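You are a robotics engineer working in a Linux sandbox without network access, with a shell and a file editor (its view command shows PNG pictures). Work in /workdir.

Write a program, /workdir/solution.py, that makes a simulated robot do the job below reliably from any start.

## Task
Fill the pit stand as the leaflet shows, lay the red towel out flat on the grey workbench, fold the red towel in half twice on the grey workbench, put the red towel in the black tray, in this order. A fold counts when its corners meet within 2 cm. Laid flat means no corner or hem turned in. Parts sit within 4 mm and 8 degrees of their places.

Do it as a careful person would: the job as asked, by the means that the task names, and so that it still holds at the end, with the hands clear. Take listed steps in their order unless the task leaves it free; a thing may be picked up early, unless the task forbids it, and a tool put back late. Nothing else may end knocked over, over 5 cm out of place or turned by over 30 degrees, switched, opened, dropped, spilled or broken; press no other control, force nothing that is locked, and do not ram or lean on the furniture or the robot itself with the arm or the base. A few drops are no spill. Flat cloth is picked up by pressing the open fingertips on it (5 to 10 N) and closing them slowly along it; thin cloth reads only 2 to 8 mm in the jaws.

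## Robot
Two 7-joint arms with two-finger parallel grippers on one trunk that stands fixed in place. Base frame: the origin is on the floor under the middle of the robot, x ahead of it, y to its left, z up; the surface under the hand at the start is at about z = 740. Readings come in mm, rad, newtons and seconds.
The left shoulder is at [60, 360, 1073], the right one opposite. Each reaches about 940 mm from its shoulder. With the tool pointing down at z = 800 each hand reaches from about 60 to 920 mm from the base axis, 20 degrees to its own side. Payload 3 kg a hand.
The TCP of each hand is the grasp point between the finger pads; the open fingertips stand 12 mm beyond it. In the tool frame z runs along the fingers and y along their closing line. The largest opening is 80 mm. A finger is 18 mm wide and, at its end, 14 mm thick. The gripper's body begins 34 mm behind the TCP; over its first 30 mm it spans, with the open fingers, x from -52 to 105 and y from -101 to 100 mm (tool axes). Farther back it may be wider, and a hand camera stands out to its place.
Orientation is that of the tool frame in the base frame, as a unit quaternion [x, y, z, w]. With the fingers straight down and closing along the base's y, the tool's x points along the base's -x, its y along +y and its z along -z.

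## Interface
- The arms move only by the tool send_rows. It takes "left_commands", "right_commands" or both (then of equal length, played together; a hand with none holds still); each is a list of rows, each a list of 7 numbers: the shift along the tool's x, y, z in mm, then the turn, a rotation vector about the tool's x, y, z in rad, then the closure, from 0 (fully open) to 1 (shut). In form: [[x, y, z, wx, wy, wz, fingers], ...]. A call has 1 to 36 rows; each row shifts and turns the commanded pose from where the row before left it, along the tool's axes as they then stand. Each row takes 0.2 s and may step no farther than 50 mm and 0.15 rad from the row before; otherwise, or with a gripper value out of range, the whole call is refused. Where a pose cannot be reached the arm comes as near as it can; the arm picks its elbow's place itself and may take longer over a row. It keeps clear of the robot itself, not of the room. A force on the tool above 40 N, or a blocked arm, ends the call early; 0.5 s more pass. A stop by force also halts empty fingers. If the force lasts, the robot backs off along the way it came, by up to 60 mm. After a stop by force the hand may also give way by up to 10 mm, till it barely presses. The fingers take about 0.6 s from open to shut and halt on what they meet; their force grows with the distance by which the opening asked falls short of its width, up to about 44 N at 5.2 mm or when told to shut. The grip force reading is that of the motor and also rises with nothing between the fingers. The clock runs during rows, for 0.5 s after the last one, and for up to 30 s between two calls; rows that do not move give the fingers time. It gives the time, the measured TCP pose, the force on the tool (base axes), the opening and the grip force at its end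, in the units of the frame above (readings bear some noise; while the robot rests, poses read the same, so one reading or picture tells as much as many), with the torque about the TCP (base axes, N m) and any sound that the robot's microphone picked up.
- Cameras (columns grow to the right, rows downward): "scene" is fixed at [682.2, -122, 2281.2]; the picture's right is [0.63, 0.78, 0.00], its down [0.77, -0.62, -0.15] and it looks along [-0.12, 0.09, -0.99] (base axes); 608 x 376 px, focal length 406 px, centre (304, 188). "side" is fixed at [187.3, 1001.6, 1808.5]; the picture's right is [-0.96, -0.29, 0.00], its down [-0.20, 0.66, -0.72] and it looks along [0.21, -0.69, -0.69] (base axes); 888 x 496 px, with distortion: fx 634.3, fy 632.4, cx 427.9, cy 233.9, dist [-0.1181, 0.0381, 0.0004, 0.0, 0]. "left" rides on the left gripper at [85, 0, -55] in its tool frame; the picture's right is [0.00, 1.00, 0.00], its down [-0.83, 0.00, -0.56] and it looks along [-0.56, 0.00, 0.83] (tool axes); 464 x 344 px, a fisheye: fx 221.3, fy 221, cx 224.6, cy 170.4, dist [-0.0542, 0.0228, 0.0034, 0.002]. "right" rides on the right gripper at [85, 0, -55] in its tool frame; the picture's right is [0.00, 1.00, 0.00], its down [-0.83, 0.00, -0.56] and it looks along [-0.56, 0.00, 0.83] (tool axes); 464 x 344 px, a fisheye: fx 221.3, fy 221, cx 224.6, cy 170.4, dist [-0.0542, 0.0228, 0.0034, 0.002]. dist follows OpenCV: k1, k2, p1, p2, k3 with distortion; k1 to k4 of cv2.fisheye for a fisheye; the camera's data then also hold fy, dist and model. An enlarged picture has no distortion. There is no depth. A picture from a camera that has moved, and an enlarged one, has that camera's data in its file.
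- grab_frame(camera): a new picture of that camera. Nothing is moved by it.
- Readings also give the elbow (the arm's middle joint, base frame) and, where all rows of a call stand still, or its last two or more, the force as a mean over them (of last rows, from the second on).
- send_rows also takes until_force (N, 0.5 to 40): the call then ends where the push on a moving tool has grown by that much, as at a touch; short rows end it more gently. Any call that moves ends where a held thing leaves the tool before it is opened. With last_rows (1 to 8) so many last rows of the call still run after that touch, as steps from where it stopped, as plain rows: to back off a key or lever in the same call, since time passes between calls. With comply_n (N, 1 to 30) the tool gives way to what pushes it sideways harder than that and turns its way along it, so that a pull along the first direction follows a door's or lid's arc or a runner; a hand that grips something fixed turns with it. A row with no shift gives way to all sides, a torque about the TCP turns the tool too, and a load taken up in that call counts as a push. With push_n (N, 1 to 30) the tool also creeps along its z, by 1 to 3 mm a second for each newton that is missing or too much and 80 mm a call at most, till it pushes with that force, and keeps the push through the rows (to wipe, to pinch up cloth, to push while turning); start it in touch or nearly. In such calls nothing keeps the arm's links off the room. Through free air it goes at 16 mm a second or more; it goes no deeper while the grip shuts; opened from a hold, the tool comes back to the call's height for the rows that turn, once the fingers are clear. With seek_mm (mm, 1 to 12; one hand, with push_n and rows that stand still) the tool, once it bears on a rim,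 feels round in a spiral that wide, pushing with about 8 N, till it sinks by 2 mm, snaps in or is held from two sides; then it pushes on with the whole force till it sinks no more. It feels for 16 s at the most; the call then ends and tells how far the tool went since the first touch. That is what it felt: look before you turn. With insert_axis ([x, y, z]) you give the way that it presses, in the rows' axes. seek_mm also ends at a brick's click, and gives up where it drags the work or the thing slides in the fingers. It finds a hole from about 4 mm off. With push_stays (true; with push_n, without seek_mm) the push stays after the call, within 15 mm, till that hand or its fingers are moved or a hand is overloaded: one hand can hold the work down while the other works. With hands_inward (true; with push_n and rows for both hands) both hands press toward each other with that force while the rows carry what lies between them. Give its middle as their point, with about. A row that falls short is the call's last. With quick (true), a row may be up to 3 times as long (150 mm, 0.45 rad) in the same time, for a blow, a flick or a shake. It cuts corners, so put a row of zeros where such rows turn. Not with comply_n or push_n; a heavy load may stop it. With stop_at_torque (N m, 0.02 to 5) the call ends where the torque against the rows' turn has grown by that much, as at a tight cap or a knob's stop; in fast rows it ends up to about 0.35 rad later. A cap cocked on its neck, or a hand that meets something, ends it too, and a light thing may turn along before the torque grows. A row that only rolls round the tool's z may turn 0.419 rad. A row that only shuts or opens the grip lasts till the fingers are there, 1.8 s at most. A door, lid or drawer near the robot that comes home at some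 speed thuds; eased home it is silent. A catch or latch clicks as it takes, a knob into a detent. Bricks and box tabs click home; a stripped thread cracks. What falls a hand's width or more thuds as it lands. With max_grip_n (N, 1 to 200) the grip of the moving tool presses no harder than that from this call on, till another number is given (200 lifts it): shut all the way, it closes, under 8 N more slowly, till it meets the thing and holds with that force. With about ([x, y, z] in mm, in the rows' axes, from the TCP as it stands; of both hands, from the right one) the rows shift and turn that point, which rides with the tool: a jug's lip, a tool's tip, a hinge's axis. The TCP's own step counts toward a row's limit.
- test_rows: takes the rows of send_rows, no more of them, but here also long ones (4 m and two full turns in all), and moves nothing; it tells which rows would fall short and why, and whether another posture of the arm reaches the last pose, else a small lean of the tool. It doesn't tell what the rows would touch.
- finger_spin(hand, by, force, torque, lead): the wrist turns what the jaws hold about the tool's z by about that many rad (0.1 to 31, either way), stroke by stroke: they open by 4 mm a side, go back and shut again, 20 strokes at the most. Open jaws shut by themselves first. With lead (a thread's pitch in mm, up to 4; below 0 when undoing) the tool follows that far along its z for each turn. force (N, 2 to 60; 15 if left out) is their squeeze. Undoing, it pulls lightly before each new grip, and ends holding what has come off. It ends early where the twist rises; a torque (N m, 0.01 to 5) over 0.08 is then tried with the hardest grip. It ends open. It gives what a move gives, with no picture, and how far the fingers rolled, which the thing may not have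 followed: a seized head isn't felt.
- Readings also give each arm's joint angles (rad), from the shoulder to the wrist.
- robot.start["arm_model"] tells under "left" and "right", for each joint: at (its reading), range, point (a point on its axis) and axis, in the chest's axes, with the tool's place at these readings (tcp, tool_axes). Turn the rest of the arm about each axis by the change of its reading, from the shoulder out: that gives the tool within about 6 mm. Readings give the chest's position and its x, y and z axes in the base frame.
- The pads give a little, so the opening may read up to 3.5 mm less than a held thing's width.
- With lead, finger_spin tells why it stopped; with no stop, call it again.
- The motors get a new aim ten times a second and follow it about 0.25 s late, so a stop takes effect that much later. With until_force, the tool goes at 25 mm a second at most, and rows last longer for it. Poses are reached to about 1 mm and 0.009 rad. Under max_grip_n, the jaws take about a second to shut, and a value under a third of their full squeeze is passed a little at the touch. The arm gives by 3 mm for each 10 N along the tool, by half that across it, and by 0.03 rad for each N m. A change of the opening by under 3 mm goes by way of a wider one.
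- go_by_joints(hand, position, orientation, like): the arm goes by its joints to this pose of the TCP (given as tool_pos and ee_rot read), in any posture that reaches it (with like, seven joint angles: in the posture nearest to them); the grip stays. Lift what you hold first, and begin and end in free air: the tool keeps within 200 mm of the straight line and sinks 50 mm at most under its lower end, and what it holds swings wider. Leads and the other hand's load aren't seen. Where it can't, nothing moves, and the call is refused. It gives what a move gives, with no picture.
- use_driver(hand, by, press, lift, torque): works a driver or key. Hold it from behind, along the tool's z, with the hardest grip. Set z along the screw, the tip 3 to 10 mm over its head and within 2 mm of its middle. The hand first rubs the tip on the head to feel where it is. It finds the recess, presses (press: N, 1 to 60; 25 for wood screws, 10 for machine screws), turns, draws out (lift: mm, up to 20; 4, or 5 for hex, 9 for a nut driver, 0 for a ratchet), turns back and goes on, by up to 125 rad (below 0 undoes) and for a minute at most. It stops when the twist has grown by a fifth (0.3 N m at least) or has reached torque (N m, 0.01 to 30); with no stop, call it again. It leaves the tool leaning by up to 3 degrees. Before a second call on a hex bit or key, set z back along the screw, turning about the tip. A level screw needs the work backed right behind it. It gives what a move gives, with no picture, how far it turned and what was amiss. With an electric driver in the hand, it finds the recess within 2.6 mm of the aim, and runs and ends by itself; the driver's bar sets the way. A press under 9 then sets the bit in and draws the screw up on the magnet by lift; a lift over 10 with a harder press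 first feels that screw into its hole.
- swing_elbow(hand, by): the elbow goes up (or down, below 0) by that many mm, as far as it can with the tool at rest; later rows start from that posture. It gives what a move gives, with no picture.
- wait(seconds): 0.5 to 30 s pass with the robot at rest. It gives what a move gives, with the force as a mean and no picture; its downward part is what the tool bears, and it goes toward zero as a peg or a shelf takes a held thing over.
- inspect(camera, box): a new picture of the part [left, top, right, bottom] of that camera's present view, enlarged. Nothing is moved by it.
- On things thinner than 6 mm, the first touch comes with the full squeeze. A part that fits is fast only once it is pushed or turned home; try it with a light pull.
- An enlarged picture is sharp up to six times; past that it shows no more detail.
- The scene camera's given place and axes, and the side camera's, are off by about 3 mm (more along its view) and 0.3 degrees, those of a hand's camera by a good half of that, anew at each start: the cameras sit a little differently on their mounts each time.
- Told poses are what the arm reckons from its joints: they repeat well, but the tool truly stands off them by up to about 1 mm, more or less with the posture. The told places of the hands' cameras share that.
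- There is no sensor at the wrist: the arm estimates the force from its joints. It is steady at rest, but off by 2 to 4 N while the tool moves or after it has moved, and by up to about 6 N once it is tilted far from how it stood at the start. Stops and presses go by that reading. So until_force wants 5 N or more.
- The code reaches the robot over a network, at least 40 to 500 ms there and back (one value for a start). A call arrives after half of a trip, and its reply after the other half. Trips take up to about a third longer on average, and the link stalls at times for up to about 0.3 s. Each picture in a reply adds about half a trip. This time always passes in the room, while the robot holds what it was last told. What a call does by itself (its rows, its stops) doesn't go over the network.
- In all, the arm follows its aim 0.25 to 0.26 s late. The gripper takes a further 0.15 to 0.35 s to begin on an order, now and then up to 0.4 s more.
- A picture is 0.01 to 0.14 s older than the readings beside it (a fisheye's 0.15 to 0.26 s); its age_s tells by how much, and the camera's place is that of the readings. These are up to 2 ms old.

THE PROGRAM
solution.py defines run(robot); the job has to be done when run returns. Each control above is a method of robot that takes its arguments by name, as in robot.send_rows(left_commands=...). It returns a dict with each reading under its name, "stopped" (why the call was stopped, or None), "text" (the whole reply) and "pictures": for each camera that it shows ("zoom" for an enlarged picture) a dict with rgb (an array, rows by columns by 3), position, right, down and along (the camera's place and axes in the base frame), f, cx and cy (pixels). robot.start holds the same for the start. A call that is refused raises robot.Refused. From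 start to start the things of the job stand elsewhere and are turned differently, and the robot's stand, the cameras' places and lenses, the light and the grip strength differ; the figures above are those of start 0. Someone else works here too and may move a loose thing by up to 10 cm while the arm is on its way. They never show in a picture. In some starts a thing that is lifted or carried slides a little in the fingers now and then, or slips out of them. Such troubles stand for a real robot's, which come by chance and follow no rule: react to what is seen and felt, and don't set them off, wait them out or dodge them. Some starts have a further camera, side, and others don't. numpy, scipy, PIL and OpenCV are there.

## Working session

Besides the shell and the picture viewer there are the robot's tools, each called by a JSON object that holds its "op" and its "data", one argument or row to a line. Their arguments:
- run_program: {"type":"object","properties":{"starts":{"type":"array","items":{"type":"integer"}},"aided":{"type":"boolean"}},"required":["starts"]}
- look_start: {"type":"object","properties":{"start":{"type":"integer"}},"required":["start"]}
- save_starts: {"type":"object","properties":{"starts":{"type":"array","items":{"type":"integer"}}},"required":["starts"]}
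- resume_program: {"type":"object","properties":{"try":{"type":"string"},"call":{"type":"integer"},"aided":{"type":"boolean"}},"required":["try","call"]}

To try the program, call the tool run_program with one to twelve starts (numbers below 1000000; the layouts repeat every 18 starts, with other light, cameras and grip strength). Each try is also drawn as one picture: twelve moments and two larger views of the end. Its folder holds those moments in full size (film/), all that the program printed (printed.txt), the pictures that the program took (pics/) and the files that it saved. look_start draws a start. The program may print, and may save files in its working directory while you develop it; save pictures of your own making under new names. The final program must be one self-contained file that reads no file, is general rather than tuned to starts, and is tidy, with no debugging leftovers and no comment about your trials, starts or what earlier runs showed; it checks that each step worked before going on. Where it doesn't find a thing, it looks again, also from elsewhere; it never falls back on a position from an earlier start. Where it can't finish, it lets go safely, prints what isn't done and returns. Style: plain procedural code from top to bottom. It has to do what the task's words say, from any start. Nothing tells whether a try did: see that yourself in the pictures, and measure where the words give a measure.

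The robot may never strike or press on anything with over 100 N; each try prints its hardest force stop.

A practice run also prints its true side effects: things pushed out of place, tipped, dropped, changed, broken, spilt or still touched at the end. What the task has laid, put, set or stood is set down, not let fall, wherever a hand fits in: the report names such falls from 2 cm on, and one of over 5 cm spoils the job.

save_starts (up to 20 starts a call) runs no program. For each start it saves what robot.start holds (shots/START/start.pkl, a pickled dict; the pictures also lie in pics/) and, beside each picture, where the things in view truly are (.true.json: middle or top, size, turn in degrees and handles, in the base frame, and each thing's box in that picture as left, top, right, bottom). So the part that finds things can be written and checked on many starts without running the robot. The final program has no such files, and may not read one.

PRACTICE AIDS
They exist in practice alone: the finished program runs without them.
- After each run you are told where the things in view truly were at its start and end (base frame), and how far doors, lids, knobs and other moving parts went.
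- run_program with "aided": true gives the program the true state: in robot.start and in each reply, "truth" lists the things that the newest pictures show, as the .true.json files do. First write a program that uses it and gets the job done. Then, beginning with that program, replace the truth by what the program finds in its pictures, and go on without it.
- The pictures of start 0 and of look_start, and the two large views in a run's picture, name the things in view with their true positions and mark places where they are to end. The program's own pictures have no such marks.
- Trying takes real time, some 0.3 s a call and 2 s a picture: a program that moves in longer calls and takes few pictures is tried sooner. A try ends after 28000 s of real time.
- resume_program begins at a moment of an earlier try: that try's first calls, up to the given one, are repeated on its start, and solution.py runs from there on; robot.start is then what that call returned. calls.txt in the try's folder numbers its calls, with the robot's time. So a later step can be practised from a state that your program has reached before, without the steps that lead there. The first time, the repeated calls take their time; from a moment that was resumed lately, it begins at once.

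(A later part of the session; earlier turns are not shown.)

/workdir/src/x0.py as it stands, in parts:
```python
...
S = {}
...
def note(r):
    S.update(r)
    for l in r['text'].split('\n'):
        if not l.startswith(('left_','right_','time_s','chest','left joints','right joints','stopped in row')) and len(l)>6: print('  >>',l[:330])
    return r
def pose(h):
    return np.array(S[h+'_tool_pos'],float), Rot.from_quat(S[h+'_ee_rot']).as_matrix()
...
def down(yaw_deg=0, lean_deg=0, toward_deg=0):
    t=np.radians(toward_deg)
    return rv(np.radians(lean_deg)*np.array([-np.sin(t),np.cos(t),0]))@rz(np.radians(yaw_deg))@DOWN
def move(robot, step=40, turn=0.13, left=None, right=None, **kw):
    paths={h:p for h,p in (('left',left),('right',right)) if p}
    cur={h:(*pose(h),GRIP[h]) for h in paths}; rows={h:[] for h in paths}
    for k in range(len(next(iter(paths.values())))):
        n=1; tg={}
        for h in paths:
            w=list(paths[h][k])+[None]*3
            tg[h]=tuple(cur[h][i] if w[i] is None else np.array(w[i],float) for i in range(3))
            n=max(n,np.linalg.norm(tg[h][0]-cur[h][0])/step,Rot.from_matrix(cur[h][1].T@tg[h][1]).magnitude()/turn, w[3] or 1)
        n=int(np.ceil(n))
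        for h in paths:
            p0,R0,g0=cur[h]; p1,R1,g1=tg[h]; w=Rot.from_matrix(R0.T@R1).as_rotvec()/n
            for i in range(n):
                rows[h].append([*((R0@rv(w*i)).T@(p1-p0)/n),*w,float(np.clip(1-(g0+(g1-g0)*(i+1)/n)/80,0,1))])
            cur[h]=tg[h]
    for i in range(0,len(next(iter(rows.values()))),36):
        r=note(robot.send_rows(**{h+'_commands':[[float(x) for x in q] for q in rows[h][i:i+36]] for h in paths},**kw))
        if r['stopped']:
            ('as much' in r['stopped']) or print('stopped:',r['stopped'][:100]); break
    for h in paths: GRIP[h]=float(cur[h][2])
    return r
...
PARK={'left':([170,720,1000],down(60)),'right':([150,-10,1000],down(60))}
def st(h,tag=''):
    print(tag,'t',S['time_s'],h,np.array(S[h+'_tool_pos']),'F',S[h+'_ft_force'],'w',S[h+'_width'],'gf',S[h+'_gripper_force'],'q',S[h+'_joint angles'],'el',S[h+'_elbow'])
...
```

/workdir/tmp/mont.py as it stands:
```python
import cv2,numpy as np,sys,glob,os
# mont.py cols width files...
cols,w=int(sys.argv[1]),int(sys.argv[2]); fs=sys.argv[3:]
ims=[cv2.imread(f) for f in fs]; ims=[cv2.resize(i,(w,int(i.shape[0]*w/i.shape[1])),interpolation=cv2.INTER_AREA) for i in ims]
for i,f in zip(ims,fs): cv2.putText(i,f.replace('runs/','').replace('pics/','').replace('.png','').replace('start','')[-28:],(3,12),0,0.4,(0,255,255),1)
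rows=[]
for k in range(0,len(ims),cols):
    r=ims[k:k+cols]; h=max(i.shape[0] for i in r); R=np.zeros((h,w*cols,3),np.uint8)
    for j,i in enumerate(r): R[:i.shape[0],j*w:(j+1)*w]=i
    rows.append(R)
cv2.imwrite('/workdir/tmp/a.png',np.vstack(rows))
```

{"op": "resume_program", "data": {
  "try": "009_start3",
  "call": 10,
  "aided": true
}}

```text
start 3: the program ran to its end; ended at 92 s after 33 calls; force stops 0; side effects: none; picture: runs/011_start3/film.png
truly, at the start (base frame, mm): pit stand middle [326.0, 386.0, 751.0], turned -86.0 degrees; red oil tube middle [520.0, 205.0, 779.0], turned -15.0 degrees; yellow oil tube middle [646.0, 308.0, 779.0], turned 105.0 degrees; green oil tube middle [576.0, 413.0, 785.0], turned -38.0 degrees; hard case battery middle [683.0, 375.0, 769.0], turned 145.0 degrees; hard case battery middle [410.0, 178.0, 769.0], turned -75.0 degrees; purple nut driver middle [496.0, 340.0, 754.0], turned -90.0 degrees; orange nut driver middle [496.0, 436.0, 754.0], turned -90.0 degrees; teal nut driver middle [496.0, 244.0, 754.0], turned -90.0 degrees; pink nut driver middle [496.0, 388.0, 754.0], turned -90.0 degrees; silver nut driver middle [496.0, 292.0, 754.0], turned -90.0 degrees; red towel middle [700.0, -229.0, 759.0], its own corners [[665.0, -208.0, 743.0], [618.0, -326.0, 743.0], [835.0, -287.0, 744.0], [669.0, -76.0, 744.0]], 42% lying open; grey workbench top [670.0, 90.0, 740.0], turned 90.0 degrees; towel tray top [393.0, -282.0, 744.0], turned -96.0 degrees; pit kit board middle [530.0, 340.0, 743.0], turned -90.0 degrees; pit stand leaflet middle [840.0, 264.0, 873.0], turned -95.0 degrees
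truly, at the end (base frame, mm): pit stand middle [326.0, 386.0, 751.0], turned -86.0 degrees; red oil tube middle [520.0, 205.0, 779.0], turned -15.0 degrees; yellow oil tube middle [646.0, 308.0, 779.0], turned 105.0 degrees; green oil tube middle [576.0, 413.0, 785.0], turned -38.0 degrees; hard case battery middle [683.0, 375.0, 769.0], turned 145.0 degrees; hard case battery middle [410.0, 178.0, 769.0], turned -75.0 degrees; purple nut driver middle [496.0, 340.0, 754.0], turned -90.0 degrees; orange nut driver middle [496.0, 436.0, 754.0], turned -90.0 degrees; teal nut driver middle [496.0, 244.0, 754.0], turned -90.0 degrees; pink nut driver middle [496.0, 388.0, 754.0], turned -90.0 degrees; silver nut driver middle [496.0, 292.0, 754.0], turned -90.0 degrees; red towel middle [721.0, -70.0, 755.0], its own corners [[815.0, 4.0, 743.0], [820.0, 7.0, 758.0], [573.0, -101.0, 743.0], [814.0, 0.0, 753.0]], 33% lying open; grey workbench top [670.0, 90.0, 740.0], turned 90.0 degrees; towel tray top [418.0, -283.0, 744.0], turned -96.0 degrees; black tray middle [418.0, -283.0, 755.0], turned -96.0 degrees; pit kit board middle [530.0, 340.0, 743.0], turned -90.0 degrees
  >> left hand out of reach, approached as far as the arm can: row 9 (row 9: the arm is stretched; short by 27.0 mm and 0.0 rad)
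flat 46.4 ([[810, 22, 743], [806, -296, 744], [516, -287, 749], [520, 21, 753]], 1.0, 755.0)
pinch [(758.8, 2.6), (783.4, 0.0)]
f1mid 59.5 ([[816, 21, 743], [801, -296, 744], [534, -216, 757], [665, 23, 866]], 0.75, 866.0)
f1end 63.0 ([[817, 20, 743], [800, -296, 745], [566, -163, 745], [794, 23, 762]], 0.62, 768.0)
  >> the right forearm leant on something, up to 37 N
  >> stops so far: 1
stopped: stopped in row 15 (right hand): the arm was blocked; the commanded pose is now the measured one
f1done 71.3 ([[811, 22, 743], [801, -294, 744], [566, -162, 746], [807, 19, 763]], 0.62, 775.0)
  >> the right forearm leant on something, up to 12 N
  >> stops so far: 1
  >> stops so far: 1
pinch [(756.6, 3.9)]
  >> stops so far: 1
f2mid 80.9 ([[815, 4, 743], [788, -170, 848], [569, -160, 752], [810, 0, 762]], 0.37, 851.0)
  >> stops so far: 1
f2end 83.8 ([[815, 4, 743], [771, -29, 802], [575, -102, 746], [812, 0, 755]], 0.3, 802.0)
  >> stops so far: 1
  >> stops so far: 1
  >> the right forearm leant on something, up to 69 N
  >> stops so far: 2
stopped: stopped in row 14 (right hand): the arm was blocked (forearm on something outside); the commanded po
f2done 91.5 ([[815, 4, 743], [820, 7, 758], [573, -101, 743], [814, 0, 753]], 0.33, 791.0)
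```

```bash
cd /workdir; d=$(ls -d runs/* | tail -1); python3 tmp/mont.py 4 420 $(ls $d/pics/*_zoom.png | tail -7); cat $d/calls.txt | tr '\n' ';' | sed 's/send_rows//g'
```

```text
1 0.1 s inspect;2 4.0 s ;3 7.7 s ;4 9.2 s ;5 13.8 s ;6 15.4 s ;7 15.6 s inspect;8 17.3 s ;9 17.4 s inspect;10 19.2 s ;11 19.3 s grab_frame;12 19.6 s grab_frame;13 19.8 s grab_frame;14 20.1 s grab_frame;15 21.3 s wait;16 24.9 s ;17 26.1 s ;18 29.8 s ;19 31.9 s ;20 37.5 s ;21 39.8 s ;22 46.4 s ;23 46.5 s inspect;24 52.2 s ;25 56.5 s ;26 59.5 s ;27 59.7 s inspect;28 63.0 s ;29 63.1 s inspect;30 64.5 s ;31 67.7 s ;32 71.3 s ;33 71.5 s inspect;34 74.6 s ;35 77.9 s ;36 80.9 s ;37 81.1 s inspect;38 83.8 s ;39 84.0 s inspect;40 85.3 s ;41 87.4 s ;42 91.5 s ;43 91.7 s inspect;
```

View /workdir/tmp/a.png

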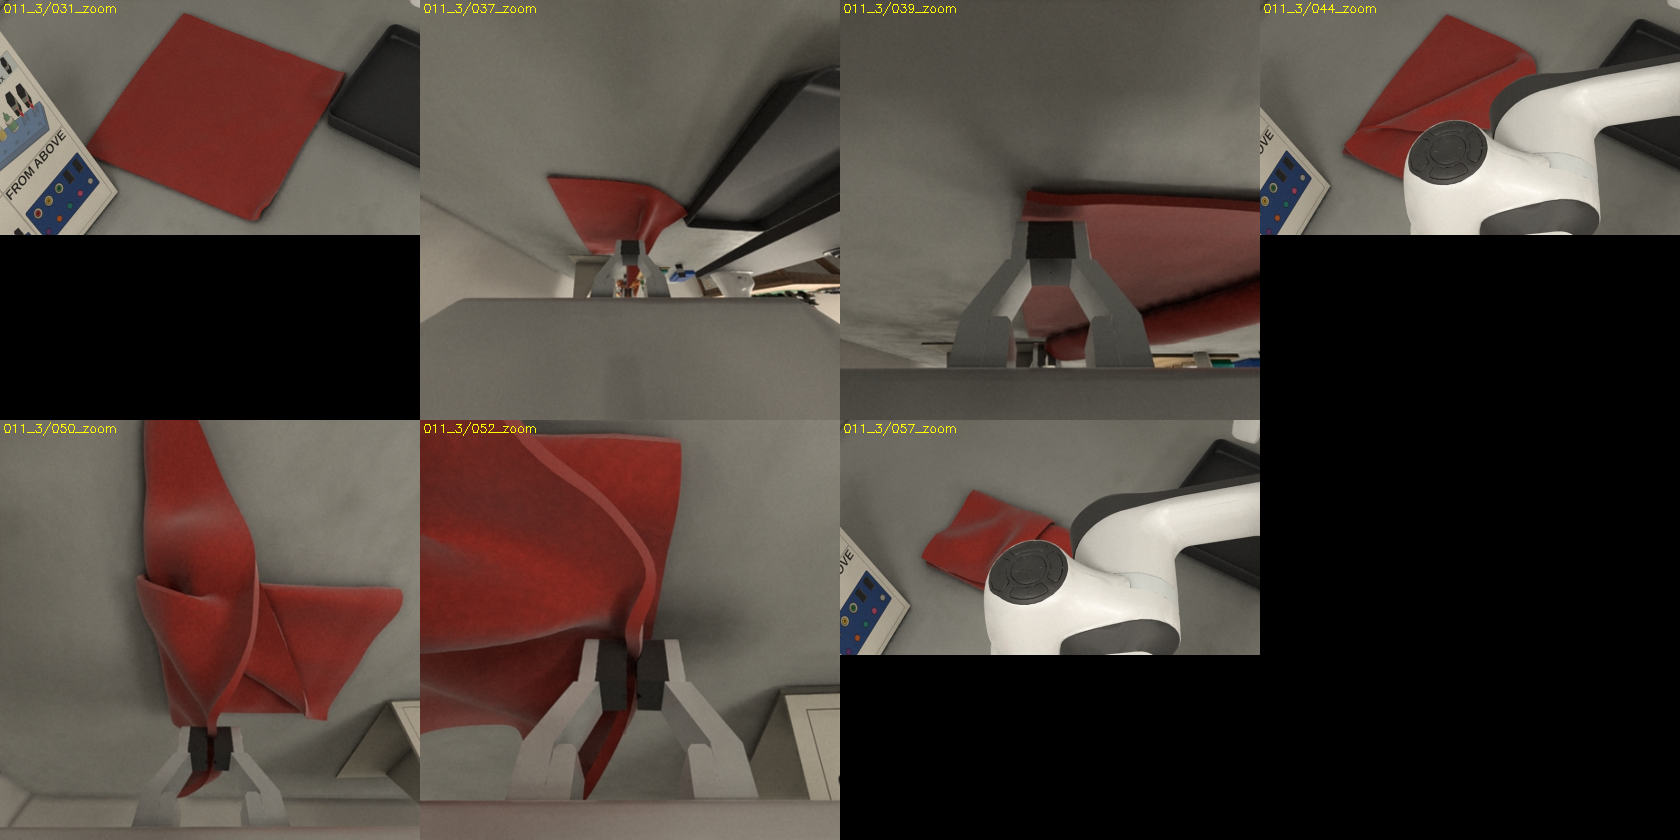

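```bash
cd /workdir
cat > src/x1.py <<'E'
def run(robot):
    note(robot.start); rng=np.random.default_rng(int(S['left_tool_pos'][0])); log=[]
    move(robot,left=[PARK['left']],right=[([330,-420,1000],down(0))])
    for h,sg in (('left',1),('right',-1)):
        for i in range(16):
            P=[rng.uniform(330,650),sg*rng.uniform(-50,330),rng.uniform(900,1000)]
            R=down(rng.uniform(-100,100),rng.uniform(0,30),rng.uniform(-180,180))
            a=(pose(h),S[h+'_joint angles']); t=S['time_s']
            move(robot,step=48,turn=0.145,**{h:[(P,R)]}); log.append((h,a,(P,R),pose(h),S[h+'_joint angles'],S['time_s']-t))
        if h=='left':
            print(robot.test_rows(left_commands=[[0,0,-50,0,0,0,0],[900,0,0,0,0,0,0]]))
            print(robot.test_rows(left_commands=[[0,0,-50,0,0,0,0]]))
            st(h); note(robot.go_by_joints(hand=h,position=[500,250,1000],orientation=[0,1,0,0],like=[-0.6,0.3,1.0,2.3,0.2,0.9,0.3])); st(h,'gbj')
            move(robot,left=[([500,250,900],None)]); st(h)
            note(robot.swing_elbow(hand=h,by=-60)); st(h,'swing')
            move(robot,left=[([500,250,1000],None)]); st(h)
            move(robot,left=[([275,335,950],down(0))]); st(h)
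            move(robot,left=[([275,335,800],down(0))]); st(h)
            move(robot,left=[([400,335,1000],down(0)),PARK['left']]); st(h)
    pickle.dump((robot.start['arm_model'],log),open('log.pkl','wb'))
E
./mk x0 x1
```

```text
(no output)
```

{"op": "run_program", "data": {
  "starts": [1]
}}

```text
start 1: the program ran to its end; ended at 108 s after 42 calls; force stops 0; side effects: none; picture: runs/012_start1/film.png
truly, at the start (base frame, mm): pit stand middle [455.0, 257.0, 751.0], turned -100.0 degrees; red oil tube middle [576.0, -14.0, 779.0], turned -140.0 degrees; yellow oil tube middle [736.0, 9.0, 779.0], turned 77.0 degrees; green oil tube middle [426.0, 83.0, 779.0], turned 127.0 degrees; hard case battery middle [610.0, -66.0, 769.0], turned 3.0 degrees; hard case battery middle [776.0, 153.0, 769.0], turned -141.0 degrees; purple nut driver middle [596.0, 190.0, 754.0], turned -90.0 degrees; orange nut driver middle [596.0, 286.0, 754.0], turned -90.0 degrees; teal nut driver middle [596.0, 94.0, 754.0], turned -90.0 degrees; pink nut driver middle [596.0, 238.0, 754.0], turned -90.0 degrees; silver nut driver middle [596.0, 142.0, 754.0], turned -90.0 degrees; red towel middle [773.0, -359.0, 759.0], its own corners [[750.0, -349.0, 743.0], [692.0, -447.0, 743.0], [911.0, -406.0, 744.0], [758.0, -210.0, 744.0]], 39% lying open; grey workbench top [770.0, -60.0, 740.0], turned 90.0 degrees; towel tray top [493.0, -435.0, 744.0], turned -85.0 degrees; pit kit board middle [630.0, 190.0, 743.0], turned -90.0 degrees; black tray middle [493.0, -435.0, 755.0], turned -85.0 degrees
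truly, at the end (base frame, mm): pit stand middle [455.0, 257.0, 751.0], turned -100.0 degrees; red oil tube middle [576.0, -14.0, 779.0], turned -140.0 degrees; yellow oil tube middle [736.0, 9.0, 779.0], turned 77.0 degrees; green oil tube middle [426.0, 83.0, 779.0], turned 127.0 degrees; hard case battery middle [610.0, -66.0, 769.0], turned 3.0 degrees; hard case battery middle [776.0, 153.0, 769.0], turned -141.0 degrees; purple nut driver middle [596.0, 190.0, 754.0], turned -90.0 degrees; orange nut driver middle [596.0, 286.0, 754.0], turned -90.0 degrees; teal nut driver middle [596.0, 94.0, 754.0], turned -90.0 degrees; pink nut driver middle [596.0, 238.0, 754.0], turned -90.0 degrees; silver nut driver middle [596.0, 142.0, 754.0], turned -90.0 degrees; red towel middle [773.0, -359.0, 759.0], its own corners [[750.0, -349.0, 743.0], [692.0, -447.0, 743.0], [911.0, -406.0, 744.0], [758.0, -210.0, 744.0]], 39% lying open; grey workbench top [770.0, -60.0, 740.0], turned 90.0 degrees; towel tray top [493.0, -435.0, 744.0], turned -85.0 degrees; pit kit board middle [630.0, 190.0, 743.0], turned -90.0 degrees
{'stopped': None, 'text': 'left hand would fall short: row 2 (row 2: the arm would meet the other arm; short by 275.0 mm and 0.0 rad; no clear posture reaches the last pose from here)', 'left hand would fall short': 'row 2 (row 2: the arm would meet the other arm; short by 275.0 mm and 0.0 rad; no clear posture reaches the last pose from here)', 'pictures': {}}
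{'stopped': None, 'text': 'every row is in reach', 'every row is in reach': '', 'pictures': {}}
 t 52.3 left [459.1 270.2 984.6] F [1.9, 1.5, -1.9] w 80.0 gf 0.1 q [0.89, -0.386, -0.749, 2.632, -0.075, 0.805, 1.22] el [64.0, 443.9, 1388.9]
gbj t 55.5 left [ 499.9  250.  1000.3] F [-1.8, 1.1, -0.6] w 80.0 gf 0.1 q [-0.286, -0.213, 0.525, 2.473, 0.141, 0.864, 0.14] el [75.1, 321.0, 1397.1]
 t 56.7 left [500.1 250.2 899.6] F [-1.0, 1.1, -0.4] w 80.0 gf 0.1 q [-0.302, 0.031, 0.543, 2.548, -0.03, 0.569, 0.265] el [149.8, 343.0, 1386.9]
swing t 59.2 left [500.4 250.5 900.1] F [-0.7, 1.3, -0.7] w 80.0 gf 0.1 q [-1.306, 0.627, 1.496, 2.484, -0.904, 0.84, 0.876] el [189.0, 522.1, 1324.9]
 t 60.5 left [500.5 250.4 999.3] F [-1.3, 1.1, -1.7] w 80.0 gf 0.1 q [-1.545, 0.689, 1.859, 2.428, -0.759, 1.086, 0.81] el [143.8, 541.0, 1331.9]
  >> left hand out of reach, approached as far as the arm can: row 7 (row 7: the arm would meet the robot's body; short by 35.0 mm and 0.0 rad)
 t 62.5 left [307.  322.7 957.9] F [-1.6, 2.1, -0.5] w 80.0 gf 0.1 q [-2.173, 1.304, 2.138, 3.032, -0.981, 1.367, 0.869] el [-48.9, 641.0, 1199.0]
  >> left hand out of reach, approached as far as the arm can: row 1 (row 1: the arm would meet the robot's body; short by 32.0 mm and 0.0 rad)
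 t 63.4 left [307.3 322.5 957.9] F [-1.5, 2.4, -0.4] w 80.0 gf 0.1 q [-2.171, 1.302, 2.138, 3.03, -0.979, 1.367, 0.867] el [-48.1, 641.1, 1200.0]
  >> left hand out of reach, approached as far as the arm can: row 14 (row 14: joint 1, 2 at its end (1 is at the shoulder); short by 25.0 mm and 0.052 rad)
 t 67.0 left [ 201.2  666.9 1000.6] F [-1.3, 0.9, -0.7] w 80.0 gf 0.1 q [-2.855, 1.719, 2.005, 2.677, -1.239, 1.901, 0.754] el [-224.1, 522.0, 1061.1]
  >> right hand out of reach, approached as far as the arm can: row 8 (row 8: joint 7 at its end (1 is at the shoulder); short by 5.0 mm and 0.052 rad)
  >> right hand out of reach, approached as far as the arm can: row 1 (row 1: joint 7 at its end (1 is at the shoulder); short by 11.0 mm and 0.14 rad)
```

```bash
cd /workdir; ls runs src; cat > tmp/kin.py <<'E'
import pickle, numpy as np
from scipy.spatial.transform import Rotation as Rot
np.set_printoptions(precision=2,suppress=True,linewidth=200)
M,log=pickle.load(open('runs/012_start1/log.pkl','rb'))
def fk(h,q):
    m=M[h]; R=np.eye(3); t=np.array([0,0,1073.]); P=[];A=[]
    for i in range(7):
        p=R@m['point'][i]+t; a=R@m['axis'][i]; a/=np.linalg.norm(a); P.append(p);A.append(a)
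        T=Rot.from_rotvec(a*(q[i]-m['at'][i])).as_matrix(); R=T@R; t=T@(t-p)+p
    return np.array(P),np.array(A),R@m['tcp']+t,R@np.array(m['tool_axes']).T
def ik(h,q,p,R,W):
    for _ in range(6):
        P,A,t,T=fk(h,q); J=np.vstack([np.cross(A,t-P).T/1000,A.T]); e=np.r_[(p-t)/1000,Rot.from_matrix(R@T.T).as_rotvec()]
        q=q+W*(J.T@np.linalg.solve((J*W)@J.T+1e-5*np.eye(6),e))
    return q
for h,((p0,R0),q0),(p1,R1),(pm,Rm),q1,dt in log:
    P,A,t,T=fk(h,q1); q=np.array(q0); w=Rot.from_matrix(R0.T@R1).as_rotvec()
    for s in np.linspace(0,1,15)[1:]: q=ik(h,q,p0+(p1-p0)*s,R0@Rot.from_rotvec(w*s).as_matrix(),np.ones(7))
    print(h[0],'fk %.1f %.3f'%(np.linalg.norm(t-pm),Rot.from_matrix(T.T@Rm).magnitude()),'err %.1f'%np.linalg.norm(pm-p1),np.array(q1),(q-q1)[[0,2,4]],'elbow %.0f'%np.linalg.norm(fk(h,q)[0][3]-P[3]))
for h in M:
    P,A,t,T=fk(h,np.zeros(7)); print(P.round(),A,t,T)
E
python3 tmp/kin.py
```

```text
runs:
002_start10
003_start1
003_start12
003_start15
003_start3
003_start35
004_start3
005_start3
006_start3
007_start3
008_start10
008_start3
008_start5
009_start3
010_start3
011_start3
012_start1

src:
x0.py
x1.py
l fk 1.0 0.001 err 4.4 [ 0.13  0.48  0.36  1.85 -0.17  1.07  1.59] [-0.03  0.04 -0.02] elbow 4
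l fk 0.3 0.002 err 1.4 [ 0.68  0.49  0.16  1.69 -0.35  1.44  2.08] [-0.16  0.19 -0.08] elbow 21
l fk 0.4 0.001 err 1.6 [ 0.01  0.34  0.19  2.   -0.16  0.89 -0.09] [-0.01  0.01 -0.  ] elbow 2
l fk 0.3 0.001 err 1.9 [ 0.26 -0.18  0.42  2.6   0.9   0.67  1.1 ] [-0.01  0.01 -0.  ] elbow 0
l fk 0.7 0.001 err 0.7 [-0.18 -0.4   0.44  2.78 -0.14  0.96  1.48] [-0.01  0.01  0.  ] elbow 2
l fk 0.6 0.004 err 0.9 [-0.04  0.43  0.57  1.97 -0.5   1.22 -0.25] [ 0.01 -0.02  0.02] elbow 2
l fk 0.8 0.001 err 0.8 [-0.01 -0.14  0.48  2.54  0.13  0.72  1.92] [-0.03  0.03 -0.  ] elbow 1
l fk 1.3 0.002 err 1.2 [ 0.12  0.22  0.69  2.33 -0.21  0.46  0.55] [ 0.04 -0.04  0.03] elbow 4
l fk 0.4 0.003 err 1.1 [ 0.17 -0.41  0.35  2.92 -0.13  0.11 -0.53] [-0.02  0.03 -0.  ] elbow 4
l fk 0.5 0.002 err 1.6 [-0.06  0.08  0.5   2.38 -0.01  0.68  0.23] [0. 0. 0.] elbow 1
l fk 0.2 0.002 err 1.9 [ 0.27 -0.52  0.48  3.01  0.92  0.29  0.31] [-0.01  0.    0.01] elbow 2
l fk 1.0 0.002 err 0.7 [ 0.4  -0.12  0.55  2.66  0.89  0.25  0.2 ] [-0.01  0.01  0.  ] elbow 1
l fk 0.6 0.001 err 1.3 [ 1.45  0.26 -0.62  2.09 -0.43  0.94  2.06] [-1.34  1.42 -0.38] elbow 100
l fk 0.3 0.003 err 0.3 [ 1.17  0.03 -0.42  2.48 -0.    0.57 -0.97] [ 0.07 -0.07  0.01] elbow 1
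l fk 0.5 0.000 err 1.2 [ 1.01  0.32 -0.77  2.09  0.43  1.03  0.27] [-0.07  0.08 -0.03] elbow 9
l fk 0.8 0.002 err 1.4 [ 0.89 -0.39 -0.75  2.63 -0.07  0.81  1.22] [ 0.02 -0.02 -0.  ] elbow 3
r fk 1.0 0.002 err 0.7 [0.06 0.29 0.09 2.02 0.09 0.94 1.21] [-0.  0.  0.] elbow 1
r fk 0.3 0.001 err 0.9 [0.16 0.25 0.24 2.23 0.55 0.47 1.51] [-0.01  0.   -0.02] elbow 1
r fk 0.5 0.003 err 206.8 [ 1.95  1.4  -1.64  2.48  1.64  1.38  2.07] [-1.88  1.75 -1.56] elbow 409
r fk 0.4 0.004 err 175.0 [ 1.96  1.33 -1.63  2.48  1.6   1.32  2.07] [ 0.36 -0.2  -0.35] elbow 128
r fk 0.4 0.001 err 0.3 [ 1.73  1.31 -1.59  2.06  1.8   1.39  0.81] [ 0. -0. -0.] elbow 1
r fk 0.7 0.001 err 0.3 [ 2.55  1.44 -1.48  2.96  1.66  0.94 -0.69] [0.03 0.05 0.08] elbow 75
r fk 0.9 0.002 err 3.1 [ 1.52  1.11 -1.49  1.85  1.46  1.5  -1.02] [-0.  0. -0.] elbow 1
r fk 0.2 0.001 err 1.7 [ 2.27  1.36 -1.73  2.69  1.27  1.58  0.69] [-0.  0.  0.] elbow 1
r fk 0.6 0.001 err 0.9 [ 2.07  1.19 -1.46  2.    1.12  1.39 -0.93] [ 0. -0.  0.] elbow 2
r fk 0.6 0.002 err 2.0 [ 1.35  1.22 -1.64  1.74  1.27  1.87  1.23] [-0. -0.  0.] elbow 1
r fk 0.6 0.002 err 0.8 [ 1.82  1.45 -1.69  1.86  1.32  1.46  0.94] [-0.   -0.01  0.01] elbow 4
r fk 0.8 0.002 err 0.6 [ 1.83  1.3  -1.56  1.83  1.07  1.45 -0.63] [-0.   -0.01  0.02] elbow 6
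r fk 1.0 0.001 err 1.2 [ 1.46  1.11 -1.5   2.12  1.5   1.32 -0.75] [-0.   -0.   -0.01] elbow 1
r fk 0.5 0.003 err 1.0 [ 1.71  1.39 -1.63  1.91  1.11  1.55  1.1 ] [-0.   -0.    0.01] elbow 2
r fk 0.3 0.002 err 0.8 [ 1.82  1.35 -1.71  2.42  1.11  1.34  0.29] [-0.    0.   -0.02] elbow 5
r fk 0.4 0.002 err 2.1 [ 2.46  1.44 -1.63  2.46  1.49  1.12  1.4 ] [-0.   -0.02  0.05] elbow 30
[[  60.  360. 1073.]
 [  60.  360. 1073.]
 [  60.  360. 1389.]
 [ 143.  360. 1389.]
 [  60.  360. 1773.]
 [  60.  360. 1773.]
 [ -28.  360. 1880.]] [[ 0.  0. -1.]
 [-0.  1.  0.]
 [-0. -0. -1.]
 [-0.  1.  0.]
 [-0.  0. -1.]
 [-0.  1.  0.]
 [ 0.  0. -1.]] [ -27.95  359.96 1979.85] [[ 1. -0. -0.]
 [ 0.  1. -0.]
 [ 0.  0.  1.]]
[[  60. -360. 1073.]
 [  60. -360. 1073.]
 [  60. -360. 1389.]
 [ 142. -360. 1389.]
 [  60. -360. 1773.]
 [  60. -360. 1773.]
 [ -28. -360. 1880.]] [[ 0.  0.  1.]
 [ 0.  1.  0.]
 [-0. -0.  1.]
 [ 0.  1.  0.]
 [ 0. -0.  1.]
 [ 0.  1. -0.]
 [-0. -0.  1.]] [ -28.01 -359.94 1979.94] [[ 1. -0. -0.]
 [ 0.  1. -0.]
 [ 0.  0.  1.]]
```

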